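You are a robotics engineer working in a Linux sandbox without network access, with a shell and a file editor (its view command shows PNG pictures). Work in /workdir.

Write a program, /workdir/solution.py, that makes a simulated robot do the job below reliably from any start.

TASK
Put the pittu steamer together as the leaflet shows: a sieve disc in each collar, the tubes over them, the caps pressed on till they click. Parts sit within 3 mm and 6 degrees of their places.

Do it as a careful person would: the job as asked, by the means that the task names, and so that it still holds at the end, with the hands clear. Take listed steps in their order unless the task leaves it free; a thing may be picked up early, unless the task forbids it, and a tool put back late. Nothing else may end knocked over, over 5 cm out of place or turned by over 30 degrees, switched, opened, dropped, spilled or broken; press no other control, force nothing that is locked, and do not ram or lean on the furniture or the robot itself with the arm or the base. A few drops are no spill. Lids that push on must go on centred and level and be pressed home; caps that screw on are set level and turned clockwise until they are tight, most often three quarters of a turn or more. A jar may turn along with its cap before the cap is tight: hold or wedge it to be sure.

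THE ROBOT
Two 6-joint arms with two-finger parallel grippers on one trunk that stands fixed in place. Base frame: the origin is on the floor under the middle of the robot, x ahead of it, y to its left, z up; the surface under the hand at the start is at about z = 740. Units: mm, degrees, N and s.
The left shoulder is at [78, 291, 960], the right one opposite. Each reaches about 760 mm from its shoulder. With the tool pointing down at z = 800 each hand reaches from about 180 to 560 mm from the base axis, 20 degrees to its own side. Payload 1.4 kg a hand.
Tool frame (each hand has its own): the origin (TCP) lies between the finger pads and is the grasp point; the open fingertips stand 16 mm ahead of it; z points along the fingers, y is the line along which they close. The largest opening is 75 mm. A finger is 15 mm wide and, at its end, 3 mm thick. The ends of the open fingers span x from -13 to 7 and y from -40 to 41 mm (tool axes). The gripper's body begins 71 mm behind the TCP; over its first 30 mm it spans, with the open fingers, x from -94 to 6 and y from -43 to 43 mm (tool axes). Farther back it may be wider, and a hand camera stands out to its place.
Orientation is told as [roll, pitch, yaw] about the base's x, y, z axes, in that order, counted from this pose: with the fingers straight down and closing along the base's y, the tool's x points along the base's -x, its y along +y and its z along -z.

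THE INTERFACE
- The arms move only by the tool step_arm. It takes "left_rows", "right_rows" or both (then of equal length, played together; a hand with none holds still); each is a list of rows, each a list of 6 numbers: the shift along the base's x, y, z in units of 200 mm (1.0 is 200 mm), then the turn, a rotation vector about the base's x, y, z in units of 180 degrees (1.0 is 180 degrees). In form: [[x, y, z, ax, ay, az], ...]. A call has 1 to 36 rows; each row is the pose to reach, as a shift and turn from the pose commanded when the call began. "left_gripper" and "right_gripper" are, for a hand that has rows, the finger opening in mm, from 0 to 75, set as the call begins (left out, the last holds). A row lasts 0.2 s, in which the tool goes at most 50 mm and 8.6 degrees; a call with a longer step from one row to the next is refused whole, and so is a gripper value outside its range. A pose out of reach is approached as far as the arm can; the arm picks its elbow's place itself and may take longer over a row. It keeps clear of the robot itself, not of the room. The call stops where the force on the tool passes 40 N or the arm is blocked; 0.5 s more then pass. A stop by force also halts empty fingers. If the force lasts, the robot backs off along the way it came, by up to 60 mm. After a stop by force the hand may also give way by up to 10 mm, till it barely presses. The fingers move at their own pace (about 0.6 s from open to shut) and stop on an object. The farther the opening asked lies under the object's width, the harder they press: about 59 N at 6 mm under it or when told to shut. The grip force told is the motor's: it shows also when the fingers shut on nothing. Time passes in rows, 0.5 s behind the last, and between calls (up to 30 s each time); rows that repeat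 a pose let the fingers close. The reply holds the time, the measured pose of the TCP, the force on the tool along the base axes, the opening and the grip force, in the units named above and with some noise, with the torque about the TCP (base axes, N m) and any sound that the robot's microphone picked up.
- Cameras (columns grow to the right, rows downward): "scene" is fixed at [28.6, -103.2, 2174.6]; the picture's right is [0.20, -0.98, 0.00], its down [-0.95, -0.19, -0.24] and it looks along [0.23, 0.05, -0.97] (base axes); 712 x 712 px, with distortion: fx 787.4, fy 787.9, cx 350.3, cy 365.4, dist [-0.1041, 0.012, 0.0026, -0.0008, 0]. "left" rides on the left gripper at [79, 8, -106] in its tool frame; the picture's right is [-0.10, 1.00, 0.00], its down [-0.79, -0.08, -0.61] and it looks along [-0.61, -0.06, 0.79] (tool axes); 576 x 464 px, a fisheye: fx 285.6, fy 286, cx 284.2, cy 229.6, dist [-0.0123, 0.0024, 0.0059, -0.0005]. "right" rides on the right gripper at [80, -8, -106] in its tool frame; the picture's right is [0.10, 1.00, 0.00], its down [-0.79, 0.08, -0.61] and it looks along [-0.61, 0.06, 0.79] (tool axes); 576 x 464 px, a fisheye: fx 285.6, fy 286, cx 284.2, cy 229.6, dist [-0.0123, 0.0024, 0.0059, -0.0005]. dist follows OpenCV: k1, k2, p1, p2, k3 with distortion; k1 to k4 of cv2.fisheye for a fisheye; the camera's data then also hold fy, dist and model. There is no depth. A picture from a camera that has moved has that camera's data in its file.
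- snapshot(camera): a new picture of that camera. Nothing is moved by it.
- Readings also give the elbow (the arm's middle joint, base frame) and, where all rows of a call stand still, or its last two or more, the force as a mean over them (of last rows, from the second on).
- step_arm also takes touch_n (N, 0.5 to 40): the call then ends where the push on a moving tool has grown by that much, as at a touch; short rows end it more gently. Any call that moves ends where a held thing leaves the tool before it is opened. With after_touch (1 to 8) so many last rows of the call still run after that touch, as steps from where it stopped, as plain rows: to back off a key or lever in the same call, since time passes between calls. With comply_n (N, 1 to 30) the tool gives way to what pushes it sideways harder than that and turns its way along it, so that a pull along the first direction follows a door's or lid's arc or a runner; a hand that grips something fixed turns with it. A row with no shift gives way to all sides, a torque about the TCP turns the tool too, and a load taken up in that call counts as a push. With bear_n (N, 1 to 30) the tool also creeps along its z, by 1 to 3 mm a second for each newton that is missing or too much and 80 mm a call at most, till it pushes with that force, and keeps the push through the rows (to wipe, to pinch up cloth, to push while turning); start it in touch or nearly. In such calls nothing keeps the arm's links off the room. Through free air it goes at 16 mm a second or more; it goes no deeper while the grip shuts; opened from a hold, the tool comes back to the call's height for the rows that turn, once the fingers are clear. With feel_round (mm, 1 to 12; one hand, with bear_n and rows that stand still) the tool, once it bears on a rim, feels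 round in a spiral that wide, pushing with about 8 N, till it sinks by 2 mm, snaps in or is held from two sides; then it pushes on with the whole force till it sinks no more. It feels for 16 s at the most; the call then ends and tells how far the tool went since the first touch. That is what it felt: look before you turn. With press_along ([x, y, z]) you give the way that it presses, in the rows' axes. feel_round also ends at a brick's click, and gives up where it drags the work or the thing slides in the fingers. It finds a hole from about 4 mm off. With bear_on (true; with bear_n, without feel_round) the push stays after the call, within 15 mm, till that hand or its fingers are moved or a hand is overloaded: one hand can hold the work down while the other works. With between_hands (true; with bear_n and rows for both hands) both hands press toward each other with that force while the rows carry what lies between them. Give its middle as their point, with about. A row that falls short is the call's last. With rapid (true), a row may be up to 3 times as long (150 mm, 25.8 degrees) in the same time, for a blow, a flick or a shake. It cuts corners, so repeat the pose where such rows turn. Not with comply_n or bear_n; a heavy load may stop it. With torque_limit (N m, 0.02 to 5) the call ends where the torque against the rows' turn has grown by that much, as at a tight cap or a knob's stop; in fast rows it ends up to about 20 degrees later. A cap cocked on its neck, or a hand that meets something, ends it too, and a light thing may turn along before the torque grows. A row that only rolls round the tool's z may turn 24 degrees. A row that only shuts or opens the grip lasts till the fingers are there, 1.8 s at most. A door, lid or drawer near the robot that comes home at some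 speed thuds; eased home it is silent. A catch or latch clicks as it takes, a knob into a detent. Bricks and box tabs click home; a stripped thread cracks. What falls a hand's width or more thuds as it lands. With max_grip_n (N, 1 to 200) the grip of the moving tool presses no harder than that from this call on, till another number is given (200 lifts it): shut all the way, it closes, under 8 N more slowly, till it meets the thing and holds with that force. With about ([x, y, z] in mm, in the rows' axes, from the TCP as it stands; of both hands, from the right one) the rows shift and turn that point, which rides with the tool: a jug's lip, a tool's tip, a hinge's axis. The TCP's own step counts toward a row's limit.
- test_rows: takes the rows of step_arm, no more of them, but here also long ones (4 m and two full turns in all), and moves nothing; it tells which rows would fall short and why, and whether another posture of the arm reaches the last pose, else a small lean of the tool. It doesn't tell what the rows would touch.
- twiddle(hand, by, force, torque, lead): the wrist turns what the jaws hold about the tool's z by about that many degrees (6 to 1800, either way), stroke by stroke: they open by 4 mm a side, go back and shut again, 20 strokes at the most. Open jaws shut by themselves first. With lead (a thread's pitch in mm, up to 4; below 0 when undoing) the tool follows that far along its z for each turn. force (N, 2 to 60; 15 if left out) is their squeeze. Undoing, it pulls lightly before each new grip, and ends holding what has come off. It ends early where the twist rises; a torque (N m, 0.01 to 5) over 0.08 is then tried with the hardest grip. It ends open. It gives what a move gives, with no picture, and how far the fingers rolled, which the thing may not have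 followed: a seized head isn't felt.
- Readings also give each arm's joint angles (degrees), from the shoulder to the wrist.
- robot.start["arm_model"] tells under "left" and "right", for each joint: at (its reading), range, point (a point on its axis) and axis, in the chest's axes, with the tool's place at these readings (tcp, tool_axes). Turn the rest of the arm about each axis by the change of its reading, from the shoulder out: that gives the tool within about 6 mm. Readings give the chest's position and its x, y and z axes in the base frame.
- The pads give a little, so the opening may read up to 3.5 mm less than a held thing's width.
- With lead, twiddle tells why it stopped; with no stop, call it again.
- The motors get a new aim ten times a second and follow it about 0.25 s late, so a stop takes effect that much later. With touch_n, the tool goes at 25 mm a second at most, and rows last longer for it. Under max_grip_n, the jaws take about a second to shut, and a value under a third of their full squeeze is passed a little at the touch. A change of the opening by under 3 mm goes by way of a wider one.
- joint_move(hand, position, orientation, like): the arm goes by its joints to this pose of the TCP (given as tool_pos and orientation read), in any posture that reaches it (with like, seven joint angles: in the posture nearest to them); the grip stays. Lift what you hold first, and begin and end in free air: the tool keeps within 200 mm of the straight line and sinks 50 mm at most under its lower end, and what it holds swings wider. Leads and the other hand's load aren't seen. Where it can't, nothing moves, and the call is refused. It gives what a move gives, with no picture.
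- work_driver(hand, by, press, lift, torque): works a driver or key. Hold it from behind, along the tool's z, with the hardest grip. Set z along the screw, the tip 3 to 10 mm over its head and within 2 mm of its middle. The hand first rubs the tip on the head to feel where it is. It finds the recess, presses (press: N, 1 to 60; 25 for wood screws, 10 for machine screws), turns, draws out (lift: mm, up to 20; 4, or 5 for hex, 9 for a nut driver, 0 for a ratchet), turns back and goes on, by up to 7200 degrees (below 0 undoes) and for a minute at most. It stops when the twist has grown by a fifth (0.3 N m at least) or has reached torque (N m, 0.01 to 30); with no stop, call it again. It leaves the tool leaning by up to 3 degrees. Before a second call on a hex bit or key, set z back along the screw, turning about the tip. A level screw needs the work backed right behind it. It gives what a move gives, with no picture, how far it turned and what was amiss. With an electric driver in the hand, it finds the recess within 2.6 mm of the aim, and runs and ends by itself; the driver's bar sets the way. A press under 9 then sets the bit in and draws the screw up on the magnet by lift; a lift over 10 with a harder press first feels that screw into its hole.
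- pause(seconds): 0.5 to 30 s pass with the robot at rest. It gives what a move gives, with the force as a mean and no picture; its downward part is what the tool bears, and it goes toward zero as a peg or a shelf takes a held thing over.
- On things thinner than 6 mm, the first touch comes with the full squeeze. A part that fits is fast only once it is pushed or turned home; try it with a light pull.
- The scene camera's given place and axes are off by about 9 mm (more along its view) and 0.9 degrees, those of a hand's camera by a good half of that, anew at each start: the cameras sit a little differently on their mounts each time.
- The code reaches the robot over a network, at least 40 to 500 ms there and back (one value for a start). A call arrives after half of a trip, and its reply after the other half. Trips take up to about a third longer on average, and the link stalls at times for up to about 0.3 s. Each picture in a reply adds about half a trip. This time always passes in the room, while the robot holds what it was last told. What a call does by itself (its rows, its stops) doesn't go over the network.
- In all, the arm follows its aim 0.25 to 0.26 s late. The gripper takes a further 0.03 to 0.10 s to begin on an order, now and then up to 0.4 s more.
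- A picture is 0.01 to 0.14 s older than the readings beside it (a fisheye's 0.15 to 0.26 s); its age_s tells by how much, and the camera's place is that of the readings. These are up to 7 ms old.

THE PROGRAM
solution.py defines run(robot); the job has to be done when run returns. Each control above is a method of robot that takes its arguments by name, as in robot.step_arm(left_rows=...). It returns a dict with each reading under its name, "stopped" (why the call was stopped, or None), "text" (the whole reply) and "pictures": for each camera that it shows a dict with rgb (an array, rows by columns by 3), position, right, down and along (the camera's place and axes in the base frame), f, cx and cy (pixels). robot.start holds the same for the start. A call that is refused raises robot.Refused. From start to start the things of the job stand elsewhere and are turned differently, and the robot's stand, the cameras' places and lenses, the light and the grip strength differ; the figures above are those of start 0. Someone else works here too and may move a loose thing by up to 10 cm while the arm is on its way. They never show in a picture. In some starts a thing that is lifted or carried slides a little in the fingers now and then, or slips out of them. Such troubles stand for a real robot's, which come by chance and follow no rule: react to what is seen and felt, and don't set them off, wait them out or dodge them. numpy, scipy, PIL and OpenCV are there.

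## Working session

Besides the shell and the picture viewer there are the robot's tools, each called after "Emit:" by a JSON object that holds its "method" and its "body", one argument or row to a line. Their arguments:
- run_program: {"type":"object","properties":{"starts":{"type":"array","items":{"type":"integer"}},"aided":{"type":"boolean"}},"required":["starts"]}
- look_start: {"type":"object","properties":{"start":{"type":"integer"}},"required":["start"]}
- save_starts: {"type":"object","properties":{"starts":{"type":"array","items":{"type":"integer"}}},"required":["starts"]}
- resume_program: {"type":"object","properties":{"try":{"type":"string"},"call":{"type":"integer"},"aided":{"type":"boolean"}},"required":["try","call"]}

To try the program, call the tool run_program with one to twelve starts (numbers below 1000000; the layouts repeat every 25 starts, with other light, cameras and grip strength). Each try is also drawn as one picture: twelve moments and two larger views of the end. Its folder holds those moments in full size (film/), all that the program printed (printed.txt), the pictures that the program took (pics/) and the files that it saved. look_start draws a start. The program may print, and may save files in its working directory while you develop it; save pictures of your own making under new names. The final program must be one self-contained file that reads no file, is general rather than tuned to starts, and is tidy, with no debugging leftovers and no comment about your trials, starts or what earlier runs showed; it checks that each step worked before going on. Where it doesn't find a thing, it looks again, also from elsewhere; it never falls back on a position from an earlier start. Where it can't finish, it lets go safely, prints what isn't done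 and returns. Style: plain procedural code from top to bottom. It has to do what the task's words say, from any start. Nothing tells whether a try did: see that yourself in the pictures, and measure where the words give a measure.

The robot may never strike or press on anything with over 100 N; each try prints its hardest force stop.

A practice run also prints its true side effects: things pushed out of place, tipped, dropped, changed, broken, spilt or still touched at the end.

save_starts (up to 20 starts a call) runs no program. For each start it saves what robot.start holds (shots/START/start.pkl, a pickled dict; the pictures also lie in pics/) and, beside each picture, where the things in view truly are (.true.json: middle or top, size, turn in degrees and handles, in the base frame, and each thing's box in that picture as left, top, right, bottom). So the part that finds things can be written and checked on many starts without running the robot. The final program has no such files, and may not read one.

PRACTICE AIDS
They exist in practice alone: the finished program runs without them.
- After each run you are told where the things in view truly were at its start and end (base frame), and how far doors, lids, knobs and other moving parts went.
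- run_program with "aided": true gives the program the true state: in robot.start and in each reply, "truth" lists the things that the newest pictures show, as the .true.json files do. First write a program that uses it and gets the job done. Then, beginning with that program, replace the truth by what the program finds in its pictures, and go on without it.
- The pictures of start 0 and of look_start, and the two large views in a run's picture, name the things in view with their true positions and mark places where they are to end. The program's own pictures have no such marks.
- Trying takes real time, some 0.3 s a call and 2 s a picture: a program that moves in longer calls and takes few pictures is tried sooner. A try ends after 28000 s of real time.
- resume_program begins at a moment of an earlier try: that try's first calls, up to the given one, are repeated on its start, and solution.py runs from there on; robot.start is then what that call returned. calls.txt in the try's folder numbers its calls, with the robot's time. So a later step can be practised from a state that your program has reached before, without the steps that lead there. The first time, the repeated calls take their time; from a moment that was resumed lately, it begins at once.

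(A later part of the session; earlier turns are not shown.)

```bash
cd /workdir && cat src/1_geometry.py src/2_vision.py
```

```text
"""Puts the pittu steamer together: the lid on the pot, a disc in each collar, the tubes, then the caps.

Lengths are in mm and angles in degrees. A pose is a 4 x 4 matrix. A step is six numbers: a shift, and a turn
about the pose's own origin. One Kalman filter holds the errors of both arms, of the cameras and of all parts.
"""
import cv2
import numpy as np
from scipy import ndimage
from scipy.optimize import least_squares
from scipy.sparse.csgraph import dijkstra
from scipy.spatial.transform import Rotation

inv = np.linalg.inv
norm = np.linalg.norm

TABLE = 740.0
UP = np.array([0.0, 0.0, 1.0])
SIDE = {"left": 1, "right": -1}
DOWN = np.diag([-1.0, 1.0, -1.0, 1.0])


# ---------------------------------------------------------------- poses

def shift(x, y, z):
    pose = np.eye(4)
    pose[:3, 3] = x, y, z
    return pose


def turn(axis, degrees):
    """A turn about x, y or z (0, 1, 2); for an array of angles, an array of turns."""
    angle = np.radians(degrees)
    pose = np.tile(np.eye(4), np.shape(angle) + (1, 1))
    i, j = (axis + 1) % 3, (axis + 2) % 3
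    pose[..., i, i] = pose[..., j, j] = np.cos(angle)
    pose[..., j, i] = np.sin(angle)
    pose[..., i, j] = -np.sin(angle)
    return pose


def carry(pose, points):
    return np.asarray(points, float) @ np.swapaxes(pose[..., :3, :3], -1, -2) + (
        pose[..., None, :3, 3] if pose.ndim > 2 else pose[:3, 3])


def nudge(pose, step):
    moved = shift(*(pose[:3, 3] + step[:3]))
    moved[:3, :3] = Rotation.from_rotvec(step[3:], degrees=True).as_matrix() @ pose[:3, :3]
    return moved


def step_between(start, end):
    swing = Rotation.from_matrix(end[:3, :3] @ start[:3, :3].T).as_rotvec(degrees=True)
    return np.r_[end[:3, 3] - start[:3, 3], swing]


def lever(origin, point):
    """Turns a step about origin into the same step about point."""
    matrix = np.eye(6)
    matrix[:3, 3:] = np.radians(np.cross(np.eye(3), point - origin).T)
    return matrix


def in_axes(pose):
    """Turns a step in the pose's axes into a step in the outer axes."""
    return np.kron(np.eye(2), pose[:3, :3])


def tilt_of(pose):
    return np.degrees(np.arccos(np.clip(pose[2, 2], -1, 1)))


def untwisted(pose):
    """The pose without its turn about its own axis, and the heading toward which that axis leans."""
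    heading = np.degrees(np.arctan2(pose[1, 2], pose[0, 2]))
    return shift(*pose[:3, 3]) @ turn(2, heading) @ turn(1, tilt_of(pose)) @ turn(2, -heading), heading


def yaw_of(pose):
    return np.degrees(np.arctan2(pose[1, 0], pose[0, 0]))


def disc_grid(radius, spacing):
    line = np.arange(-radius, radius + 0.01, spacing)
    points = np.stack(np.meshgrid(line, line), -1).reshape(-1, 2)
    return points[norm(points, axis=1) <= radius]


# ---------------------------------------------------------------- the arms' geometry

UPPER_ARM = 264.0
FOREARM = np.hypot(245.0, 60.0)
FOREARM_BEND = np.degrees(np.arctan2(60.0, 245.0))
WRIST_TO_TOOL = np.array([44.0, 0.0, 166.3])
JOINT_LOW = np.array([-100.0, -80.0, 22.0, -84.0, 10.0, -110.0])
JOINT_HIGH = np.array([100.0, 112.0, 150.0, 84.0, 170.0, 110.0])
GRIPPER_WEIGHT = 7.0
GRIPPER_MIDDLE = np.array([-35.0, 0.0, -100.0])
FLEX = np.array([0.0, 0.0, 0.0, 0.8, 0.8, 0.0])
JOINTS, BASE, STRAY, MOUNT, BACKLASH = (slice(i, i + 6) for i in range(0, 30, 6))


def links(hand, base, joints):
    """The frames of the six joints and of the tool, for one posture or an array of them."""
    side, q = SIDE[hand], np.moveaxis(joints, -1, 0)
    frames = [base @ turn(2, -side * q[0])]
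    frames.append(frames[-1] @ shift(20, 0, 0) @ turn(1, q[1]))
    frames.append(frames[-1] @ shift(0, 0, UPPER_ARM) @ turn(1, q[2] - 90))
    frames.append(frames[-1] @ shift(245, 0, 60) @ turn(1, q[3] - 90))
    frames.append(frames[-1] @ shift(0, 0, -74) @ turn(0, side * (q[4] - 90)))
    frames.append(frames[-1] @ turn(2, side * q[5]))
    return frames + [frames[-1] @ DOWN @ shift(*WRIST_TO_TOOL)]


def solve_joints(hand, base, pose):
    """The joint angles for a tool pose, or None where it is out of reach."""
    side, local = SIDE[hand], inv(base) @ pose
    wrist = carry(local, -WRIST_TO_TOOL)
    bearing = np.degrees(np.arctan2(wrist[1], wrist[0]))
    axes = turn(2, -bearing) @ local @ DOWN
    pitch = np.arctan2(axes[0, 2], axes[2, 2])
    out, up = np.hypot(wrist[0], wrist[1]) - 20 + 74 * np.sin(pitch), wrist[2] + 74 * np.cos(pitch)
    span = np.hypot(out, up)
    if not 60 < span < UPPER_ARM + FOREARM:
        return None
    shoulder = np.arctan2(out, up) - np.arccos((span**2 + UPPER_ARM**2 - FOREARM**2) / (2 * span * UPPER_ARM))
    elbow = np.arccos((span**2 - UPPER_ARM**2 - FOREARM**2) / (2 * UPPER_ARM * FOREARM))
    shoulder, elbow = np.degrees(shoulder), np.degrees(elbow) + FOREARM_BEND
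    return np.array([-side * bearing, shoulder, elbow, np.degrees(pitch) + 180 - shoulder - elbow,
                     90 - side * np.degrees(np.arcsin(axes[1, 2])),
                     side * np.degrees(np.arctan2(axes[1, 0], axes[1, 1]))])


def jacobian(hand, frames, point):
    """The step about point that one degree of each joint makes."""
    side = SIDE[hand]
    axes = np.array([sign * frame[:3, axis] for frame, axis, sign
                     in zip(frames, (2, 1, 1, 1, 0, 2), (-side, 1, 1, 1, side, side))])
    origins = np.array([frame[:3, 3] for frame in frames[:6]])
    return np.r_[np.radians(np.cross(axes, point - origins).T), axes.T]


def torques(hand, frames, point, weight):
    """The joint torques (N m) of a weight (N) that hangs at point."""
    return -weight * np.degrees(jacobian(hand, frames, point)[2]) / 1000


def nominal_base(hand):
    return shift(60, 300 * SIDE[hand], 960)


def true_base(arm):
    return nudge(nominal_base(arm["hand"]), arm["error"][BASE])


def load_torques(arm, joints):
    if arm["held"] is None:
        return np.zeros(6)
    frames = links(arm["hand"], nominal_base(arm["hand"]), joints)
    kind = arm["held"]["kind"]
    return torques(arm["hand"], frames, middle_of(kind, frames[-1] @ arm["held"]["pose"]), SHAPES[kind]["weight"])


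def joint_error(arm, joints):
    """How far the links stand from the motors' readings, backlash apart."""
    frames = links(arm["hand"], nominal_base(arm["hand"]), joints)
    own = torques(arm["hand"], frames, carry(frames[-1], GRIPPER_MIDDLE), GRIPPER_WEIGHT)
    return arm["error"][JOINTS] + FLEX * (own + load_torques(arm, joints))


def true_joints(arm):
    return arm["read"] + joint_error(arm, arm["read"]) + arm["play"] * arm["error"][BACKLASH]


def tool_pose(arm, joints=None):
    frames = links(arm["hand"], true_base(arm), true_joints(arm) if joints is None else joints)
    return nudge(frames[-1], arm["error"][STRAY])


def joints_for(arm, pose):
    """The true joint angles that put the tool at pose, or None where they are out of range."""
    joints = solve_joints(arm["hand"], true_base(arm), nudge(pose, -arm["error"][STRAY]))
    if joints is None:
        return None
    motors = joints - arm["error"][JOINTS]
    return joints if (motors > JOINT_LOW).all() and (motors < JOINT_HIGH).all() else None


def aim(point, yaw, lean):
    """The tool pose at point with level jaws, its fingers leaning from straight down toward yaw."""
    return shift(*point) @ turn(2, yaw) @ turn(1, -lean) @ DOWN


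def bearing_of(hand, point):
    return np.degrees(np.arctan2(point[1] - 300 * SIDE[hand], point[0] - 60))


FINGER_CORNERS = np.array([(7.1, 2.8, 14.5), (7.0, 7.2, -10.6), (7.1, 20.2, -42.0), (7.0, 25.0, -72.0),
                           (7.7, 0.0, 16.5), (-6.7, 0.0, 16.4), (-43.5, 0.5, -34.5), (-94.0, 0.0, -65.0),
                           (-6.7, 2.8, 16.0), (7.0, 0.0, -72.0), (-94.0, 12.0, -72.0)])
FINGER_EDGES = ((0, 1, 8), (1, 2, 16), (4, 5, 3), (5, 6, 16))


def along(start, end, count, radius):
    return np.c_[np.linspace(start, end, count), np.full(count, float(radius))]


def gripper_balls(opening, mount):
    """Balls (x, y, z, radius) in the tool's frame that cover the fingers, the gripper's body and its camera."""
    corners = FINGER_CORNERS + (0, opening / 2, 0)
    finger = np.vstack([along(corners[a], corners[b], count, 1) for a, b, count
                        in ((0, 1, 3), (1, 2, 3), (2, 3, 2), (4, 9, 6), (5, 6, 5), (6, 7, 4), (8, 10, 6))])
    body = [along((x, -30, -86), (x, 30, -86), 4, 16) for x in (-80, -56, -32, -8)]
    return np.vstack([finger, finger * (1, -1, 1, 1), *body, along((-44, 0, -115), (-44, 0, -166), 3, 36),
                      along((-15, 0, -140), mount[:3, 3], 6, 8), [(*mount[:3, 3], 16)]])


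def body_balls(arm, joints, opening):
    """The balls of the whole arm in the base frame, for an array of postures."""
    frames = links(arm["hand"], true_base(arm), joints)
    groups = ((frames[1], along((0, 0, 60), (0, 0, UPPER_ARM), 5, 45)),
              (frames[2], along((40, 0, 60), (245, 0, 60), 6, 42)),
              (frames[3], np.vstack([along((0, 0, 0), (0, 0, -74), 3, 42), along((35, 0, -68), (70, 0, -68), 2, 40)])),
              (frames[6], gripper_balls(opening, arm["mount"])))
    return (np.concatenate([carry(frame, balls[:, :3]) for frame, balls in groups], axis=1),
            np.concatenate([balls[:, 3] for _, balls in groups]))


# ---------------------------------------------------------------- the parts' shapes
# Each part stands on z = 0 of its own frame and is round about z.
# rings: (radius, z, look, points, half arc; below 0 for the far side). sides: (radius, z from, z to, look, points).
# under: rings that count only from low down. wall: the (radius, z) line that blocks the view.
# tints: (radius, z, -1 for grey or +1 for redder than the wood). solids: (radius, z from, z to).

EDGE, DARK, RIDGE = 0, 1, 2
COLLARS = [carry(turn(2, 120.0 * i), (52.0, 0, 0)) for i in range(3)]
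SIEVE_FACE, SIEVE_RINGS = 1.7, (9.9, 16.1)
SHAPES = {
    "pot": dict(rings=[(84.4, 81.6, RIDGE, 40, 180), (86.3, 82.0, EDGE, 48, 180)], sides=[(95.0, 36, 44, EDGE, 2)],
                wall=[(70, 0), (88, 20), (93, 40), (84, 74), (84, 80)], tints=[(82, 72, -1), (40, 2, -1)],
                solids=[(96, 0, 60), (88, 60, 82)], radius=96, height=82, weight=5.0),
    "lid": dict(rings=[(92.1, 9.0, EDGE, 56, 180)], sides=[], wall=[(0, 8), (90, 8)],
                tints=[(84, 9, -1), (12, 9, -1)], solids=[(92, 0, 10), (77, 10, 26)],
                radius=92, height=26, weight=3.0),
    "collar": dict(rings=[(23.0, 24.9, RIDGE, 18, 180), (5.4, 10.1, DARK, 8, 180), (15.5, 20.5, EDGE, 10, 180)],
                   sides=[(24.2, 14, 22, EDGE, 2)], wall=[(23, 10), (23, 24), (21, 20), (16.2, 20), (16.2, 10)],
                   tints=[]),
    "disc": dict(rings=[(20.8, 1.7, EDGE, 32, 180), (5.6, 21.0, EDGE, 8, 180)], sides=[(5.6, 10, 19, EDGE, 2)],
                 wall=[(19.5, 0), (19.5, 1.2), (4.6, 1.2), (4.6, 19.5), (0, 19.5)], tints=[(16, 1.7, -1)],
                 solids=[(21, 0, 2), (6, 2, 22)], radius=21, height=22, weight=0.2),
    "tube": dict(rings=[(27.4, 2.5, RIDGE, 32, 180), (25.3, 125.0, EDGE, 32, 180), (29.7, 30.2, EDGE, 8, 80),
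                        (26.6, 90.2, EDGE, 6, 60)],
                 sides=[(30.1, 34, 86, EDGE, 7), (26.4, 96, 122, EDGE, 4), (26.2, 8, 22, EDGE, 2)],
                 wall=[(25, 0), (25, 30), (29, 30), (29, 90), (25, 90), (25, 124)],
                 tints=[(30, 45, 1), (30, 75, 1)], solids=[(30, 0, 92), (27, 92, 125)],
                 radius=30, height=125, weight=1.5),
    "cap": dict(rings=[(28.8, 12.2, EDGE, 36, 180), (9.8, 27.9, DARK, 8, -70), (8.3, 15.6, DARK, 4, 70)],
                sides=[(9.6, 22, 28, DARK, 3), (28.7, 2, 10, EDGE, 2)], under=[(28.8, 0.0, EDGE, 30, 180)],
                wall=[(27.5, 0), (27.5, 11.5), (5.5, 11.5), (5.5, 21), (8.5, 21), (8.5, 27), (0, 27)],
                tints=[(20, 12.3, -1)], solids=[(29.5, 0, 13), (10, 13, 31)], radius=30, height=31, weight=0.5),
}


def pieces(kind):
    own = [(SHAPES[kind], np.zeros(3))]
    return own + [(SHAPES["collar"], centre) for centre in COLLARS] if kind == "lid" else own


def part_pose(part):
    """The pose in the base frame; a held part's own pose is kept in the tool's frame."""
    return part["pose"] if part["arm"] is None else tool_pose(part["arm"]) @ part["pose"]


def hides(kind, points, eye):
    """Which points the part hides from eye, all in the part's frame."""
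    way = eye - points
    length = norm(way, axis=1)[:, None]
    way = way / length
    hidden = np.zeros(len(points), bool)
    for shape, centre in pieces(kind):
        wall, start = np.array(shape["wall"], float), points - centre
        (r0, z0), (r1, z1) = wall[:-1].T, wall[1:].T
        rise = np.where(z1 == z0, 0.01, z1 - z0)
        at, slope = r0 + (r1 - r0) / rise * (start[:, 2:] - z0), (r1 - r0) / rise * way[:, 2:]
        a = (way[:, :2] ** 2).sum(1)[:, None] - slope**2 + 1e-12
        b = (start[:, :2] * way[:, :2]).sum(1)[:, None] - at * slope
        square = b * b - a * ((start[:, :2] ** 2).sum(1)[:, None] - at**2)
        for sign in (1, -1):
            reach = (sign * np.sqrt(np.maximum(square, 0)) - b) / a
            share = (start[:, 2:] + reach * way[:, 2:] - z0) / rise
            hidden |= ((square > 0) & (reach > 2.0) & (reach < length) & (share >= 0) & (share <= 1)).any(1)
    return hidden


def circle(angles):
    return np.c_[np.cos(angles), np.sin(angles), np.zeros(len(angles))]


def outline(kind, eye):
    """The marks of a part that show from eye: rows of point, outward normal, look and tint, in its frame."""
    rows = []
    for shape, centre in pieces(kind):
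        near = eye - centre
        bearing, span = np.arctan2(near[1], near[0]), np.hypot(near[0], near[1])
        for radius, z, look, count, arc in shape["rings"] + shape.get("under", []) * int(near[2] < 0.3 * span):
            if arc == 180 and 0 < near[2] - z < 0.3 * (span - radius):
                count, arc = count // 2, -80
            out = circle(bearing + np.pi * (arc < 0) + np.radians(arc) * ((2 * np.arange(count) + 1) / count - 1))
            points = out * radius + UP * z
            normals = np.cross(np.cross(UP, out), near - points) * (1 if near[2] > z else -1)
            rows.append(np.c_[points + centre, normals / norm(normals, axis=1)[:, None], [(look, 0)] * count])
        for radius, low, high, look, count in shape["sides"]:
            if span > 1.2 * radius:
                out = circle(bearing + np.repeat([1, -1], count) * np.arccos(radius / span))
                heights = np.tile(np.linspace(low, high, count), 2)[:, None]
                rows.append(np.c_[out * radius + UP * heights + centre, out, [(look, 0)] * (2 * count)])
        for radius, z, tint in shape["tints"]:
            out = circle(bearing + np.arange(12) * np.pi / 6)
            rows.append(np.c_[out * radius + UP * z + centre, out, [(EDGE, tint)] * 12])
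    rows = np.vstack(rows)
    return rows[~hides(kind, rows[:, :3], eye)]


def placed(marks, pose):
    return np.c_[carry(pose, marks[:, :3]), marks[:, 3:6] @ pose[:3, :3].T, marks[:, 6:]]


def skin(kind):
< truncated lines 329-547 >
...pose"][:3, 3]
    face = carry(pose, np.dstack([*np.meshgrid(line, line), np.full((len(line), len(line)), SIEVE_FACE)]))
    light = sample(shot["colour"][..., 0], pixels(shot, face), cv2.INTER_CUBIC)
    xx, yy, xy = (ndimage.gaussian_filter(light, 4, order) for order in ((2, 0), (0, 2), (1, 1)))
    dip = ((xx + yy) / 2 - np.hypot((xx - yy) / 2, xy)) * (sample(shot["mask"], pixels(shot, face)) > 0.99)
    dip *= dip == ndimage.maximum_filter(dip, 13)
    holes = face[dip > max(0.5 * np.sort(dip, None)[-8], 0)]
    if len(holes) < 11:
        return None

    def misfit(step):
        back = inv(nudge(pose, np.r_[step, 0]))
        start, rays = carry(back, eye), (holes - eye) @ back[:3, :3].T
        out = norm(start[:2] + rays[:, :2] * (SIEVE_FACE - start[2]) / rays[:, 2:], axis=1)
        return np.r_[out - np.where(out < np.mean(SIEVE_RINGS), *SIEVE_RINGS), step[2:] / 40]

    centre = max(disc_grid(8, 0.7), key=lambda offset: np.exp(-misfit(np.r_[offset, 0, 0, 0]) ** 2).sum())
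    fit = min((least_squares(misfit, np.r_[centre, 0, tilt], loss="arctan", f_scale=0.4) for tilt in disc_grid(6, 6)),
              key=lambda trial: trial.cost)
    count = (abs(fit.fun[:-3]) < 0.35).sum()
    log("  sieve", fit.x, count, "of", len(holes), level=2)  #dev
    if count < max(11, 0.55 * len(holes)):
        return None
    return nudge(pose, np.r_[fit.x, 0]), np.pad(fit.jac.T @ fit.jac / 0.12**2, (0, 1))


# ---------------------------------------------------------------- the filter

ARM_MEAN = np.array([[0, 0.9, 0.1, 0.4, 0, 0], [1, 0, 0, 0, -1.15, 0], [0, 0, 0, 0, 0, 0], [0, 0, 2, 0, 0, 0],
                     [0.05, 0.02, 0.01, 0.02, 0.03, 0.02]]).ravel()
ARM_SPREAD = np.array([[0.7, 0.5, 0.4, 2.3, 1.8, 2.0], [3, 2.5, 2, 0.2, 0.3, 0.1], [0.5, 0.5, 0.5, 0.1, 0.1, 0.1],
                       [4.5, 3.5, 6, 0.3, 0.3, 0.3], [0.06, 0.05, 0.05, 0.06, 0.08, 0.08]]).ravel()
GOOD_FIT, CLEAR_FIT = 0.3, 0.55


def states(owner):
    return slice(owner["slot"], owner["slot"] + owner["size"])


def forget(job, part, spread):
    """Cuts a part's ties to the other estimates and gives it this covariance."""
    job["spread"][states(part), :] = job["spread"][:, states(part)] = 0
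    job["spread"][states(part), states(part)] = spread


def arm_effect(job, arm, point):
    """The step about point by which the tool is off, for each state of the filter."""
    base = true_base(arm)
    frames = links(arm["hand"], base, true_joints(arm))
    effect = np.zeros((6, len(job["spread"])))
    moves = jacobian(arm["hand"], frames, point)
    effect[:, states(arm)] = np.c_[moves, lever(base[:3, 3], point), lever(frames[-1][:3, 3], point),
                                   np.zeros((6, 6)), moves * arm["play"]]
    return effect


def camera_effect(job, camera, point):
    swing = lever(camera_pose(job, camera)[:3, 3], point)
    if camera == "scene":
        effect = np.zeros((6, len(job["spread"])))
        effect[:, states(job["scene"])] = swing
        return effect
    arm = job["arms"][camera]
    effect = arm_effect(job, arm, point)
    effect[:, states(arm)][:, MOUNT] = swing @ in_axes(tool_pose(arm))
    return effect


def part_effect(job, part):
    if part["arm"] is None:
        effect = np.zeros((6, len(job["spread"])))
        effect[:, states(part)] = np.eye(6)
        return effect
    effect = arm_effect(job, part["arm"], part_pose(part)[:3, 3])
    effect[:, states(part)] = in_axes(tool_pose(part["arm"]))
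    return effect


def measurement_noise(shot, origin, step, info):
    """The covariance of a fit, with room for the errors that its marks share."""
    sight = origin - shot["pose"][:3, 3]
    noise = 3 * inv(info + np.eye(6) * 1e-5) + np.diag([0.2, 0.2, 0.2, 0.12, 0.12, 0.12]) ** 2
    noise[:3, :3] += np.outer(sight, sight) * 0.004**2
    noise[:3, :3] += np.eye(3) * ((0.15 * norm(sight) / shot["lens"]["f"]) ** 2 + (0.03 * norm(step[:3])) ** 2)
    return noise


def correct(job, effect, step, noise):
    """The Kalman update for a measured step, of which effect tells how it follows from the states."""
    gain = job["spread"] @ effect.T @ inv(effect @ job["spread"] @ effect.T + noise)
    change = gain @ step
    job["spread"] -= gain @ effect @ job["spread"]
    job["spread"] = (job["spread"] + job["spread"].T) / 2
    for owner in (*job["arms"].values(), job["scene"]):
        owner["error"] = owner["error"] + change[states(owner)]
    for part in job["parts"]:
        if part["pose"] is not None:
            part["pose"] = nudge(part["pose"], change[states(part)])


def unbiased(step, info, spread):
    """Takes the pull of the prior back out of a fitted step."""
    return step + inv(info + np.eye(6) * 1e-5) @ np.linalg.solve(spread + np.eye(6) * 1e-9, step)


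def fit_mount(job, shot):
    """Finds how a hand's camera sits on its mount from the fingers that it shows."""
    arm = job["arms"][shot["camera"]]
    tool = tool_pose(arm)
    marks = finger_outline(arm["opening"], carry(inv(tool), shot["pose"][:3, 3]))
    effect = arm_effect(job, arm, tool[:3, 3]) - camera_effect(job, arm["hand"], tool[:3, 3])
    spread = effect @ job["spread"] @ effect.T
    step, info, quality = fit_pose(shot, lambda at: placed(marks, at), tool, spread, job["random"])
    if quality > GOOD_FIT:
        correct(job, effect, unbiased(step, info, spread), 2 * inv(info + np.eye(6) * 1e-5) + np.eye(6) * 0.1**2)
    return quality > GOOD_FIT


def blockers_of(job, part):
    return [(other["kind"], part_pose(other)) for other in known(job) if other is not part]


def slack_of(part, amount):
    """The covariance of how far a part may have got from its estimate; a held one slides and turns between the pads."""
    turning, little = 2.0 * (part["kind"] == "lid"), min(amount, 2.0) / amount
    if part["arm"] is not None:
        swing = lever(UP * part["arm"]["plan"]["grip"]["ahead"], part["pose"][:3, 3])
        rolling = 2.5 if part["kind"] == "pot" else 0.4
        return swing @ np.diag([1.0, 0.3 * little, 1.0, rolling * little, 1.2, 0.4 * little]) ** 2 @ swing.T * amount**2
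    if astray(part):
        swing = lever(middle_of(part["kind"], part["pose"]), part["pose"][:3, 3])
        return swing @ np.diag([1.0, 1.0, 0.8 * little, 1.2 * little, 1.2 * little, 1.5]) ** 2 @ swing.T * amount**2
    if part["seat"] is None:
        return np.diag([1.0, 1.0, 0.3 * turning, 0.25 * turning, 0.25 * turning, turning]) ** 2 * amount**2
    if part["done"]:
        return np.diag([0.6, 0.6, 0.2 * little, 0.3 * little, 0.3 * little, turning / 2]) ** 2 * amount**2
    return np.diag([1.0, 1.0, 1.5 * little, 1.5 * little, 1.5 * little, turning]) ** 2 * amount**2


def shows_hole(shot, pose):
    """Whether the dark hole of a collar shows where a disc at pose would cover it."""
    hole, rim = disc_grid(3, 1.5), circle(np.arange(12) * np.pi / 6) * 23 + UP * 4
    light = [sample(shot["colour"][..., 0], pixels(shot, carry(pose, points)))
             for points in (np.c_[hole, np.full(len(hole), -11.0)], rim)]
    log("  hole", round(np.median(light[0]) / np.median(light[1]), 2), level=2)  #dev
    return np.median(light[0]) < 0.25 * np.median(light[1])


def locate(job, shot, part, amount):
    """Fits a part near its estimate, with so much slack.

    Returns the fit, False where the part is not there, or None where the picture cannot tell.
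    """
    shot["pose"] = camera_pose(job, shot["camera"])
    pose, kind, slack = part_pose(part), part["kind"], slack_of(part, amount)
    origin, eye = pose[:3, 3], shot["pose"][:3, 3]
    blockers = [(other, at) for other, at in blockers_of(job, part) if may_hide(eye, pose, kind, at, other)]
    marks, share = marks_of(shot, kind, pose, blockers)
    if share < 0.25 or len(marks) < 18 or SHAPES[kind]["radius"] * shot["lens"]["f"] / norm(origin - eye) < 7:
        return None
    effect = part_effect(job, part) - camera_effect(job, shot["camera"], origin)
    expected = effect @ job["spread"] @ effect.T + np.eye(6) * 1e-4
    own = effect[:, states(part)]
    spread = expected + own @ slack @ own.T + np.diag([0.4, 0.4, 0.4, 0.1, 0.1, 0.1]) ** 2
    step, info, quality = fit_pose(shot, lambda at: marks_of(shot, kind, at, blockers)[0], pose, spread, job["random"])
    measured = unbiased(step, info, spread)
    face_shows = norm(origin - eye) < min(250, 5 * carry(inv(pose), eye)[2])
    sieve = kind == "disc" and face_shows and fit_sieve(shot, nudge(pose, step))
    if sieve:
        step = measured = step_between(pose, sieve[0])
        info, quality = sieve[1], 0.9
    elif kind == "disc" and part["seat"]:
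        return False if share > 0.7 and shows_hole(shot, pose) else None
    part["quality"] = quality  #dev
    if quality < (GOOD_FIT if amount < 4 else CLEAR_FIT - 0.1):
        return False if share > 0.6 else None
    return dict(pose=nudge(pose, step), quality=quality, effect=effect, expected=expected, spread=spread, slack=slack,
                step=measured, noise=measurement_noise(shot, origin, step, info))


def track(job, shot, part, amounts):
    """Locates a part, with more and more slack till the fit is clear, and learns from that.

    A part that lies far from its estimate is taken to have moved. Returns what locate does.
    """
    fit = locate(job, shot, part, amounts[0])
    for amount in amounts[1:]:
        if fit is False or fit and fit["quality"] < CLEAR_FIT:
            trial = locate(job, shot, part, amount)
            fit = trial if trial and trial["quality"] > (fit and fit["quality"]) + 0.1 else fit
    if fit:
        surprise = fit["step"] @ np.linalg.solve(fit["expected"] + fit["noise"], fit["step"])
        part["surprise"], part["quality"] = surprise, fit["quality"]  #dev
        if surprise > 25:
            job["spread"][states(part), states(part)] += fit["slack"]
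            surprise = fit["step"] @ np.linalg.solve(fit["spread"] + fit["noise"], fit["step"])
        correct(job, fit["effect"], fit["step"], fit["noise"] * max(1.0, surprise / 12))
    return fit


def may_hide(eye, pose, kind, other_pose, other_kind):
    """Whether the other part is near enough to the line of sight to hide some of this one."""
    (middle, reach), (other, other_reach) = [
        (middle_of(name, at), np.hypot(SHAPES[name]["radius"], SHAPES[name]["height"] / 2))
        for at, name in ((pose, kind), (other_pose, other_kind))]
    share = np.clip((other - eye) @ (middle - eye) / norm(middle - eye) ** 2, 0, 1)
    return norm(eye + share * (middle - eye) - other) < reach + other_reach


# ---------------------------------------------------------------- finding things on the table

CELL = 4.0
TILE = 16
AREA_CORNER = np.array([190.0, -670.0])
AREA_CELLS = (11 * TILE, 20 * TILE)


def cell_places():
    return np.moveaxis(np.indices(AREA_CELLS), 0, -1) * CELL + AREA_CORNER


def score_map(shot, kind, blockers, rest, region):
    """For each cell of the region, how well the part would match there and how much the picture counts.

    rest is the part's pose where it lies over the origin.
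    """
    places, scores, counts = cell_places(), np.zeros(AREA_CELLS), np.zeros(AREA_CELLS)
    eye = shot["pose"][:3, 3]
    for i in range(0, AREA_CELLS[0], TILE):
        for j in range(0, AREA_CELLS[1], TILE):
            tile = np.s_[i:i + TILE, j:j + TILE]
            cells = np.c_[places[tile].reshape(-1, 2), np.zeros(TILE * TILE)]
            pose, offsets = shift(*cells.mean(0)) @ rest, cells - cells.mean(0)
            middle = middle_of(kind, pose)
            size = SHAPES[kind]["radius"] * shot["lens"]["f"] / norm(middle - eye)
            if size < 7 or not region[tile].any() or not sample(shot["mask"], pixels(shot, middle + offsets[::5])).any():
                continue
            marks = outline(kind, carry(inv(pose), eye))
            if kind == "lid":
                marks = marks[(norm(marks[:, :2], axis=1) > 80) | (marks[:, 7] != 0)]
            marks = placed(marks[::1 + len(marks) // 60], pose)
            points = offsets[:, None] + marks[:, :3]
            few = points[:, ::6].reshape(-1, 3)
            free = sample(shot["mask"], pixels(shot, few)) > 0.99
            for other, at in blockers:
                if may_hide(eye, pose, "pot", at, other):
                    free &= ~hides(other, carry(inv(at), few), carry(inv(at), eye))
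            share = free.reshape(len(cells), -1).mean(1)
            scores[tile] = (match(shot, marks, points, shot["cues"]) / np.maximum(share, 0.6)).reshape(TILE, TILE)
            counts[tile] = (np.clip(2 * share - 0.6, 0, 1) * min(size / 14, 1)).reshape(TILE, TILE)
    return scores, counts * region


def best_cells(scores, count, apart):
    """The count highest peaks of a map, as (place, score)."""
    places, scores, peaks = cell_places(), scores.copy(), []
    for _ in range(count):
        cell = np.unravel_index(scores.argmax(), scores.shape)
        peaks.append((places[cell], scores[cell]))
        scores[norm(places - places[cell], axis=2) < apart] = -1
    return peaks


def on_wood(shot, kind, place):
    """Whether the table shows round a part at place, unlike round a drawing or a thing beyond its edge."""
    ring = circle(np.arange(24) * np.pi / 12) * (SHAPES[kind]["radius"] + 12) + (*place, TABLE)
    spots = pixels(shot, ring)[sample(shot["mask"], pixels(shot, ring)) > 0.99]
    return (sample(shot["cues"], spots)[:, 2] > -0.7).sum() > 0.3 * len(spots)


def best_turn(shot, kind, pose):
    """The pose, a lid's turned about its axis as it matches best, and its score, which is less if much is hidden."""
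    options = []
    for yaw in range(-60, 60, 6) if kind == "lid" else (0,):
        turned = pose @ turn(2, float(yaw))
        marks, share = marks_of(shot, kind, turned)
        trials = marks[:, :3] + np.c_[disc_grid(4, 2), np.zeros(13)][:, None]
        score = match(shot, marks, trials, shot["cues"]).max() if len(marks) >= 14 else 0.0
        options.append((turned, score * min(share / 0.8, 1)))
    return max(options, key=lambda option: option[1])


def polish(shots, kind, pose, blockers, random):
    """The pose near this one that matches all the pictures best, and its score."""
    freedom = np.array([1, 1, 1, 1.5, 1.5, 1.5] if pose[2, 3] > TABLE + 1 else [1, 1, 0, 0, 0, 1.5])
    for width in (4.0, 3.0, 2.0, 1.2, 0.7):
        steps = np.vstack([np.zeros(6), random.normal(size=(400, 6)) * freedom * width])
        middle, total, weights = middle_of(kind, pose), np.zeros(len(steps)), 0.5
        for shot in shots:
            marks, share = marks_of(shot, kind, pose, blockers)
            per_mm = shot["lens"]["f"] / norm(middle - shot["pose"][:3, 3])
            weight = np.clip(2 * share - 0.6, 0, 1) * min(per_mm, 1) ** 2 * 2
            if len(marks) >= 14:
                total += weight * match_steps(shot, marks, middle, steps, 0.7 * per_mm * width)
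                weights += weight
        pose = shift(*middle) @ nudge(np.eye(4), steps[total.argmax()]) @ shift(*-middle) @ pose
    return pose, total.max() / weights
```

```bash
cd /workdir && sed -n 325,356p src/1_geometry.py; sed -n 1,195p src/2_vision.py
```

```text
    return np.c_[carry(pose, marks[:, :3]), marks[:, 3:6] @ pose[:3, :3].T, marks[:, 6:]]


def skin(kind):
    """Points on the outside of a part, in its frame."""
    solids = SHAPES[kind]["solids"]
    floor = disc_grid(solids[0][0] - 5, 25)
    rings = [circle(np.linspace(0, 2 * np.pi, int(radius / 4) + 4, endpoint=False)) * radius + UP * z
             for radius, low, high in solids for z in np.linspace(low, high, int((high - low) / 30) + 2)]
    return np.vstack(rings + [np.c_[floor, np.zeros(len(floor))]])


def middle_of(kind, pose):
    return carry(pose, UP * SHAPES[kind]["height"] / 2)


def resting(kind, support, tilt):
    """The pose of a part that lies over the origin at this tilt, its lowest point at the height of support."""
    pose = turn(1, float(tilt)) @ shift(0, 0, -SHAPES[kind]["height"] / 2)
    return shift(0, 0, support - carry(pose, skin(kind))[:, 2].min()) @ pose


def finger_outline(opening, eye):
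    """The marks of the two fingers, in the tool's frame."""
    rows = []
    for side in (1, -1):
        corners = (FINGER_CORNERS + (0, opening / 2, 0)) * (1, side, 1)
        for a, b, count in FINGER_EDGES:
            points = np.linspace(corners[a], corners[b], count + 2)[1:-1]
            normals = np.cross(corners[b] - corners[a], eye - points)
            rows.append(np.c_[points, normals / norm(normals, axis=1)[:, None], [(EDGE, 0)] * count])
    return np.vstack(rows)


# ---------------------------------------------------------------- pictures

def project(lens, points):
    """Pixels of points given in the camera's frame."""
    x, y, z, k = points[..., 0], points[..., 1], points[..., 2], lens["dist"]
    if lens["model"] == "fisheye":
        out = np.hypot(x, y) + 1e-6
        angle = np.arctan2(out, z)
        bent = np.minimum(angle * angle, 2.0)
        scale = angle * (1 + bent * (k[0] + bent * (k[1] + bent * (k[2] + bent * k[3])))) / out
        u, v = x * scale, y * scale
    else:
        a, b = x / z, y / z
        bent = np.minimum(a * a + b * b, 1.5)
        scale = 1 + bent * (k[0] + bent * (k[1] + bent * k[4]))
        u = a * scale + 2 * k[2] * a * b + k[3] * (bent + 2 * a * a)
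        v = b * scale + k[2] * (bent + 2 * b * b) + 2 * k[3] * a * b
    return np.stack([lens["f"] * u + lens["cx"], lens["fy"] * v + lens["cy"]], -1)


def pixels(shot, points):
    return project(shot["lens"], carry(inv(shot["pose"]), points))


def sample(image, where, method=cv2.INTER_LINEAR):
    """The image's values at an array of pixels; zero outside it."""
    flat = where.reshape(-1, 2).astype(np.float32)
    padded = np.vstack([flat, np.zeros((-len(flat) % 256, 2), np.float32)]).reshape(-1, 256, 2)
    if not len(flat):
        return np.zeros(where.shape[:-1] + image.shape[2:])
    values = cv2.remap(image, padded, None, method).reshape((-1,) + image.shape[2:])
    return values[:len(flat)].reshape(where.shape[:-1] + image.shape[2:])


def read_camera(picture):
    pose = shift(*picture["position"])
    pose[:3, :3] = Rotation.from_matrix(np.array([picture[key] for key in ("right", "down", "along")]).T).as_matrix()
    return pose


def camera_pose(job, camera):
    if camera == "scene":
        return nudge(job["scene"]["pose"], job["scene"]["error"])
    arm = job["arms"][camera]
    return tool_pose(arm) @ nudge(arm["mount"], arm["error"][MOUNT])


def open_view(job, shot):
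    """1 where the picture shows the room, 0 where the robot itself or the lens's rim is in the way."""
    lens, mask = shot["lens"], np.ones(shot["colour"].shape[:2], np.uint8)
    for hand, arm in job["arms"].items():
        if hand == shot["camera"]:
            to_camera = inv(nudge(arm["mount"], arm["error"][MOUNT]))
            mask &= cv2.circle(np.zeros_like(mask), (int(lens["cx"]), int(lens["cy"])), 300, 1, -1)
            body = [(x, y, z) for x in (-94, 7) for y in (-43, 43) for z in (-70, -101)]
            body += [(-10, y, -150) for y in (-35, 35)]
            fingers = [(FINGER_CORNERS + (0, arm["opening"] / 2, 0)) * (1, side, 1) for side in (1, -1)]
            for corners in fingers + [body]:
                spots = project(lens, carry(to_camera, corners))
                cv2.fillConvexPoly(mask, cv2.convexHull(spots.astype(np.int32)), 0)
        else:
            centres, radii = body_balls(arm, true_joints(arm)[None], arm["opening"])
            sizes = (radii + 8) * lens["f"] / norm(centres[0] - shot["pose"][:3, 3], axis=1)
            for (u, v), size in zip(pixels(shot, centres[0]), sizes):
                cv2.circle(mask, (int(u), int(v)), int(size), 0, -1)
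    return cv2.erode(mask, np.ones((7, 7), np.uint8), borderValue=0).astype(np.float32)


def prepare(job, camera, picture, fingers_too=False):
    """A picture with what the fits need: colour, edge directions, and redness beside the table's wood."""
    red, green, blue = np.moveaxis(picture["rgb"].astype(np.float32), -1, 0)
    light = (red + green + blue) / 3
    colour = cv2.GaussianBlur(np.dstack([light, 1.2 * (red - blue), 0.6 * (red - 2 * green + blue)]), (0, 0), 0.6)
    redness = np.log(cv2.GaussianBlur(red + 4, (0, 0), 0.9) / cv2.GaussianBlur(blue + 4, (0, 0), 0.9))
    lens = {key: picture[key] for key in ("f", "fy", "cx", "cy", "model")}
    lens["dist"] = [float(k) for k in picture["dist"]]
    shot = dict(camera=camera, lens=lens, colour=colour, pose=camera_pose(job, camera))
    shot["mask"] = open_view(job, shot)
    if camera not in job["wood"]:
        spots = pixels(shot, np.c_[disc_grid(300, 12) * (0.6, 1.5) + (480, 0), np.full(len(disc_grid(300, 12)), TABLE)])
        spots = spots[sample(shot["mask"], spots) > 0.99]
        reds = sample(redness, spots)
        wooden = reds > np.percentile(reds, 80) - 0.15
        job["wood"][camera] = np.median(sample(light, spots)[wooden]), np.median(reds[wooden])
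    shot["colour"] /= job["wood"][camera][0]
    across, down = cv2.Sobel(colour, -1, 1, 0) / 8, cv2.Sobel(colour, -1, 0, 1) / 8
    xx, yy, xy = (across * across).sum(2), (down * down).sum(2), (across * down).sum(2)
    tensor = cv2.GaussianBlur(np.dstack([xx - yy, 2 * xy, xx + yy]), (0, 0), 0.9)
    tint = np.clip((redness - job["wood"][camera][1]) / 0.25, -1, 1)
    shot["cues"] = np.dstack([tensor[..., :2] / (tensor[..., 2:] + 0.03**2), tint])
    if not fingers_too:
        shot["cues"] *= shot["mask"][..., None]
    return shot


def marks_of(shot, kind, pose, blockers=()):
    """A part's marks in the base frame, without those that the picture cannot show, and the share that is left."""
    eye = shot["pose"][:3, 3]
    marks = placed(outline(kind, carry(inv(pose), eye)), pose)
    free = sample(shot["mask"], pixels(shot, marks[:, :3])) > 0.99
    for other, other_pose in blockers:
        if free.any():
            back = inv(other_pose)
            free[free] = ~hides(other, carry(back, marks[free, :3]), carry(back, eye))
    return marks[free], free.mean() if len(free) else 0.0


def match(shot, marks, points, cues):
    """How well the edges and the tints agree with the picture, for each trial place of the marks' points."""
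    normals = pixels(shot, marks[:, :3] + marks[:, 3:6]) - pixels(shot, marks[:, :3])
    double = 2 * np.arctan2(normals[:, 1], normals[:, 0])
    values, edge = sample(cues, pixels(shot, points.astype(np.float32))), marks[:, 7] == 0
    edges = (values[:, edge, 0] * np.cos(double[edge]) + values[:, edge, 1] * np.sin(double[edge])).sum(1)
    tints = (values[:, ~edge, 2] * marks[~edge, 7]).sum(1) + 0.5
    return edges / max(edge.sum(), 12) * np.clip(0.45 + 0.7 * tints / ((~edge).sum() + 1), 0.1, 1)


def match_steps(shot, marks, origin, steps, blur):
    """The match for each of many steps about origin, with the picture's cues blurred by so many pixels."""
    few, swings = marks[::1 + len(marks) // 70], Rotation.from_rotvec(steps[:, 3:], degrees=True).as_matrix()
    points = (few[:, :3] - origin) @ swings.transpose(0, 2, 1) + (origin + steps[:, :3])[:, None]
    return match(shot, few, points, cv2.GaussianBlur(shot["cues"], (0, 0), blur) if blur > 0.8 else shot["cues"])


def find_edges(shot, marks, window):
    """Pixels from each mark to its edge, pixels per mm there, and how distinct the edge is."""
    spots = pixels(shot, marks[:, :3])
    normals = pixels(shot, marks[:, :3] + marks[:, 3:6] * 0.1) - spots
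    scale = norm(normals, axis=1)
    normals /= scale[:, None]
    offsets = np.arange(-window - 1.5, window + 1.51, 0.5)
    lines = spots[:, None] + normals[:, None] * offsets[:, None]
    beside = normals[:, None, ::-1] * (1, -1)
    profile = sum(sample(shot["colour"], lines + beside * k, cv2.INTER_CUBIC) for k in (-1, 0, 1)) / 3
    slope, light = profile[:, 4:-2] - profile[:, 2:-4], profile[..., 0]
    inner, outer = light[:, 3:-3] - light[:, :-6], light[:, 3:-3] - light[:, 6:]
    ridge = np.minimum(inner, outer) / 2 + (inner + outer) / 4
    response = np.choose(marks[:, 6:7].astype(int), [norm(slope, axis=2), slope[..., 0], ridge])
    before, here, after, offsets = response[:, :-2], response[:, 1:-1], response[:, 2:], offsets[4:-4]
    peaks = np.where((here >= before) & (here >= after), np.maximum(here, 0), 0)
    best = np.arange(len(marks)), (np.sqrt(peaks) * (1 - 0.6 * (offsets / window) ** 2)).argmax(1)
    bend = np.minimum(before[best] - 2 * here[best] + after[best], -1e-6)
    found = offsets[best[1]] + 0.5 * np.clip(0.5 * (before[best] - after[best]) / bend, -0.5, 0.5)
    return found, scale * 10, peaks[best] ** 2 / (peaks[best] ** 2 + 0.06**2)


def shift_per_step(marks, origin):
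    """How far each mark moves along its normal for a step about origin."""
    return np.c_[marks[:, 3:6], np.radians(np.cross(marks[:, :3] - origin, marks[:, 3:6]))]


def fit_pose(shot, marks_at, pose, spread, random):
    """Fits an outline to the picture, near pose as far as the covariance spread allows.

    Returns the step from pose, the information that the picture gives on it, and the quality of the fit.
    """
    step, values, vectors = np.zeros(6), *np.linalg.eigh(spread)
    root = vectors * np.sqrt(np.maximum(values, 0))
    marks = marks_at(pose)
    if len(marks) < 14:
        return step, np.zeros((6, 6)), 0.0
    per_mm = shot["lens"]["f"] / norm(marks[:, :3].mean(0) - shot["pose"][:3, 3])
    doubt = per_mm * norm(shift_per_step(marks, pose[:3, 3]) @ root, axis=1).max()
    width = 1.6
    while doubt * width > 1.5 and len(marks) >= 14:
        reach = doubt * width
        steps = np.vstack([np.zeros(6), random.normal(size=(int(min(150 + 4 * reach**2, 3000)), 6)) @ root.T * width])
        step = step + steps[match_steps(shot, marks, pose[:3, 3] + step[:3], steps, min(reach / 10, 2.5)).argmax()]
        marks = marks_at(nudge(pose, step))
        width *= 0.3
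    for window in (5, 4, 3, 2, 2) if doubt > 2 else (3, 2, 2):
        moved = nudge(pose, step)
        marks = marks_at(moved)
        edges = marks[marks[:, 7] == 0]
        if len(edges) < 12:
            return step, np.zeros((6, 6)), 0.0
        found, scale, distinct = find_edges(shot, edges, window)
        noise = window / 3
        weights = distinct / (1 + (found / noise) ** 2) / noise**2
        rows = shift_per_step(edges, moved[:3, 3]) * scale[:, None]
        info = rows.T @ (rows * weights[:, None])
        step = spread @ np.linalg.solve(np.eye(6) + info @ spread, rows.T @ (weights * found) + info @ step)
    marks = marks_at(nudge(pose, step))
    return step, info, match(shot, marks, marks[None, :, :3], shot["cues"])[0]


def fit_sieve(shot, pose):
    """Fits a disc to the two rings of its holes. Returns its pose and the information on it, or None."""
    line, eye = np.arange(-26, 26.1, 0.25), shot["pose"][:3, 3]
    face = carry(pose, np.dstack([*np.meshgrid(line, line), np.full((len(line), len(line)), SIEVE_FACE)]))
    light = sample(shot["colour"][..., 0], pixels(shot, face), cv2.INTER_CUBIC)
    xx, yy, xy = (ndimage.gaussian_filter(light, 4, order) for order in ((2, 0), (0, 2), (1, 1)))
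    dip = ((xx + yy) / 2 - np.hypot((xx - yy) / 2, xy)) * (sample(shot["mask"], pixels(shot, face)) > 0.99)
```

```bash
cd /workdir && cat src/3_job.py src/4_motion.py
```

```text
# ---------------------------------------------------------------- the state of the job

def known(job, kind=None):
    return [part for part in job["parts"] if part["pose"] is not None and kind in (None, part["kind"])]


def seated(job, kind=None):
    return [part for part in known(job, kind) if part["done"]]


def loose(job, kind=None):
    return [part for part in known(job, kind) if not part["done"]]


def missing(job, kind=None):
    return [part for part in job["parts"] if part["pose"] is None and kind in (None, part["kind"])]


def astray(part):
    """Whether the part has fallen over or lies on another."""
    return part["seat"] is None and part["arm"] is None and part["pose"][2, 3] > TABLE + 12


def stack_of(part):
    """The part and all that it sits on."""
    return [] if part is None else [part] + stack_of(part["seat"] and part["seat"][0])


def give_up(part):
    """Notes that it is not known any more where the part is."""
    if part["arm"] is not None:
        part["arm"]["held"] = None
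    part.update(pose=None, arm=None, seat=None, done=False)


def read_pose(reply, hand):
    pose = shift(*reply[hand + "_tool_pos"])
    pose[:3, :3] = Rotation.from_euler("xyz", reply[hand + "_orientation"], degrees=True).as_matrix()
    return pose @ DOWN


def note(job, reply):
    """Takes over the readings of a reply."""
    job["clicked"] |= "snap" in str(reply.get("heard"))
    for hand, arm in job["arms"].items():
        read = solve_joints(hand, nominal_base(hand), read_pose(reply, hand))
        listed = np.delete(reply[hand + "_joint angles"], 2)
        read = listed if read is None or abs(read - listed).max() > 0.5 else read
        moved = np.where(abs(read - arm["read"]) > 0.06, read - arm["read"], 0)
        arm["play"] = np.clip(arm["play"] - moved / np.maximum(arm["error"][BACKLASH], 0.05), -1, 1)
        arm["read"], arm["opening"] = read, float(reply[hand + "_gripper_width"])
        arm["force"] = np.array(reply[hand + "_ft_force"], float)
        kept = np.exp(-(norm(moved) + 0.3) / 25)
        stray = arm["slot"] + np.arange(arm["size"])[STRAY]
        weight = 0 if arm["held"] is None else SHAPES[arm["held"]["kind"]]["weight"]
        arm["error"][STRAY] *= kept
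        job["spread"][stray, :] *= kept
        job["spread"][:, stray] *= kept
        job["spread"][stray, stray] += (1 - kept**2) * (ARM_SPREAD[STRAY] * (1.3 + weight / 2)) ** 2
    return reply


def begin(robot):
    """The job's state at the start: nothing found yet, nothing calibrated."""
    start = robot.start
    kinds = ["pot", "lid"] + ["disc"] * 3 + ["tube"] * 3 + ["cap"] * 3
    parts = [dict(kind=kind, slot=66 + 6 * i, size=6, pose=None, arm=None, seat=None, done=False,
                  moves=0, hunts=[], failed=[]) for i, kind in enumerate(kinds)]
    job = dict(robot=robot, parts=parts, arms={}, random=np.random.default_rng(1), wood={}, clicked=False,
               clutter=np.zeros(AREA_CELLS, bool), inside=np.full(AREA_CELLS, np.inf),
               scene=dict(slot=60, size=6, error=np.zeros(6), pose=read_camera(start["pictures"]["scene"])),
               spread=np.diag(np.r_[ARM_SPREAD, ARM_SPREAD, 8, 8, 12, 0.8, 0.8, 0.8, np.zeros(6 * len(kinds))] ** 2))
    for i, hand in enumerate(SIDE):
        read = np.delete(start[hand + "_joint angles"], 2)
        job["arms"][hand] = dict(hand=hand, slot=30 * i, size=30, error=ARM_MEAN.copy(), read=read, held=None,
                                 play=np.zeros(6), command=read, friction=FRICTION.copy(), droop=DROOP.copy(),
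                                 mount=inv(read_pose(start, hand)) @ read_camera(start["pictures"][hand]))
        wrist_pitch, base_x = 30 * i + 3, 30 * i + 6
        tie = np.eye(len(job["spread"]))
        tie[base_x, wrist_pitch] = 4.2
        job["spread"] = tie @ job["spread"] @ tie.T
    note(job, start)
    return job


# ---------------------------------------------------------------- moving the soft joints
# A joint moves only once its command leads it by its friction (in degrees). The commands allow for that and
# for the load, and each free move refines the figures.

STIFFNESS = np.array([1.4, 1.4, 1.4, 0.175, 0.175, 0.175])
FRICTION = np.array([0.48, 0.68, 0.62, 1.0, 1.0, 0.85])
FRICTION_PER_LOAD = 0.15
DROOP = np.array([0.0, -0.1, 0.0, 0.0, 0.0, 0.0])
LINK_WEIGHTS = ((1, (0, 0, 140), 12.0), (2, (130, 0, 50), 10.0), (3, (0, 0, -50), 5.0),
                (6, GRIPPER_MIDDLE, GRIPPER_WEIGHT))
ROW_UNITS = np.array([200.0] * 3 + [180.0] * 3)


def motor_pose(hand, joints):
    return links(hand, nominal_base(hand), joints)[-1]


def friction_at(arm, joints):
    frames = links(arm["hand"], nominal_base(arm["hand"]), joints)
    borne = sum(torques(arm["hand"], frames, carry(frames[link], middle), weight) * (np.arange(6) <= link)
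                for link, middle, weight in LINK_WEIGHTS)
    return arm["friction"] + FRICTION_PER_LOAD * abs(borne + load_torques(arm, joints)) / STIFFNESS


def at_ease(arm):
    """The command that leaves every joint in the middle of its friction."""
    return arm["read"] + arm["droop"] - load_torques(arm, arm["read"]) / STIFFNESS


def take_command(job, arm, joints):
    """Sets the command outright, where it is not known any more."""
    pose = motor_pose(arm["hand"], joints)
    angles = Rotation.from_matrix((pose @ DOWN)[:3, :3]).as_euler("xyz", degrees=True)
    arm["command"] = joints
    try:
        note(job, job["robot"].joint_move(hand=arm["hand"], position=pose[:3, 3].tolist(), orientation=angles.tolist(),
                                          like=np.insert(joints, 2, 0.0).tolist()))
    except job["robot"].Refused as refusal:
        log("joint_move refused", refusal)  #dev
        return False
    return True


def send(job, arm, commands, opening=None):
    """Plays joint commands, one a row. Returns why the arm was stopped, or None."""
    hand, rows, last = arm["hand"], [], arm["command"]
    for command in commands:
        step = step_between(motor_pose(hand, last), motor_pose(hand, command))
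        count = int(max(norm(step[:3]) / 45, norm(step[3:]) / 7.7)) + 1
        rows += list(np.linspace(last, command, count + 1)[1:])
        last = command
    for first in range(0, len(rows), 36):
        origin, batch = motor_pose(hand, arm["command"]), rows[first:first + 36]
        order = {hand + "_rows": [(step_between(origin, motor_pose(hand, row)) / ROW_UNITS).tolist() for row in batch]}
        if opening is not None:
            order[hand + "_gripper"] = float(opening)
        reply = note(job, job["robot"].step_arm(**order))
        arm["command"], arm["reply"] = batch[-1], reply
        if reply["stopped"]:
            log("STOPPED", reply["stopped"], reply["text"][:300])  #dev
            take_command(job, arm, at_ease(arm))
            return reply["stopped"]
    return None


def set_jaws(job, arm, opening):
    return send(job, arm, [at_ease(arm)] * 4, opening)


def glide(job, arm, waypoints, speed=40.0, opening=None, free=True):
    """Moves smoothly through true joint angles at up to speed mm a row. Returns why it was stopped, or None."""
    corners = np.vstack([true_joints(arm), waypoints])
    legs = np.abs(np.diff(corners, axis=0))
    lengths = np.r_[0, np.cumsum(np.maximum(norm(legs[:, :3] * (8, 8, 6), axis=1), legs[:, 3:].max(1) * 6) + 1e-6)]
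    share = np.linspace(0, 1, int(1.5 * lengths[-1] / speed + np.sqrt(lengths[-1]) / 5) + 3)[1:]
    reached = lengths[-1] * share**2 * (3 - 2 * share)
    push, last, commands = np.zeros(6), corners[0], []
    for joints in np.array([np.interp(reached, lengths, column) for column in corners.T]).T:
        push, last = np.clip(push + (joints - last) / 0.08, -1, 1), joints
        play = ((1 - abs(push)) * arm["play"] - push) * arm["error"][BACKLASH]
        motors = joints - joint_error(arm, joints - arm["error"][JOINTS]) - play
        lead = push * friction_at(arm, motors)
        commands.append(motors + lead + arm["droop"] - load_torques(arm, motors) / STIFFNESS)
    stopped = send(job, arm, commands + commands[-1:] * 3 + [commands[-1] - lead], opening)
    miss = arm["read"] - motors
    log("  glide", arm["hand"][0], len(commands), "push", push.round(1), "miss", miss, level=2)  #dev
    if free and not stopped:
        if abs(miss).max() > 4:
            take_command(job, arm, at_ease(arm))
            return "held back"
        miss = np.clip(miss, -0.6, 0.6) * (abs(push) == 1)
        arm["droop"] -= 0.15 * miss
        arm["friction"] = np.clip(arm["friction"] - 0.15 * miss * push, 0.5 * FRICTION, 1.7 * FRICTION)
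    return stopped


def settle(job, arm, joints, point, within, tries=5):
    """Corrects the posture till a point that rides with the tool is within so many mm of its aim, seen from above.

    The last millimetres are left to the wrist, whose steps are the finest.
    """
    wanted = tool_pose(arm, joints)
    for attempt in range(tries + 1):
        now = true_joints(arm)
        pose = tool_pose(arm)
        off, swing = carry(wanted, point) - carry(pose, point), norm(step_between(pose, wanted)[3:])
        log("  settle", attempt, off, round(swing, 2), level=2)  #dev
        if norm(off[:2]) < within and abs(off[2]) < 1.5 * within + 0.5 and swing < 1.6:
            return True
        if attempt == tries:
            break
        moves = jacobian(arm["hand"], links(arm["hand"], true_base(arm), now), carry(pose, point))[:3, 3:5]
        trim = np.linalg.lstsq(moves[:2], off[:2], rcond=None)[0]
        by_wrist = norm(trim) < 1.0 and abs(off[2] - moves[2] @ trim) < 1.5 * within + 0.3 and swing < 1.0
        goal = now + np.r_[0, 0, 0, trim, 0] if by_wrist else joints
        if glide(job, arm, [np.where(abs(goal - now) > 0.08, goal, now)]):
            break
    return False
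```

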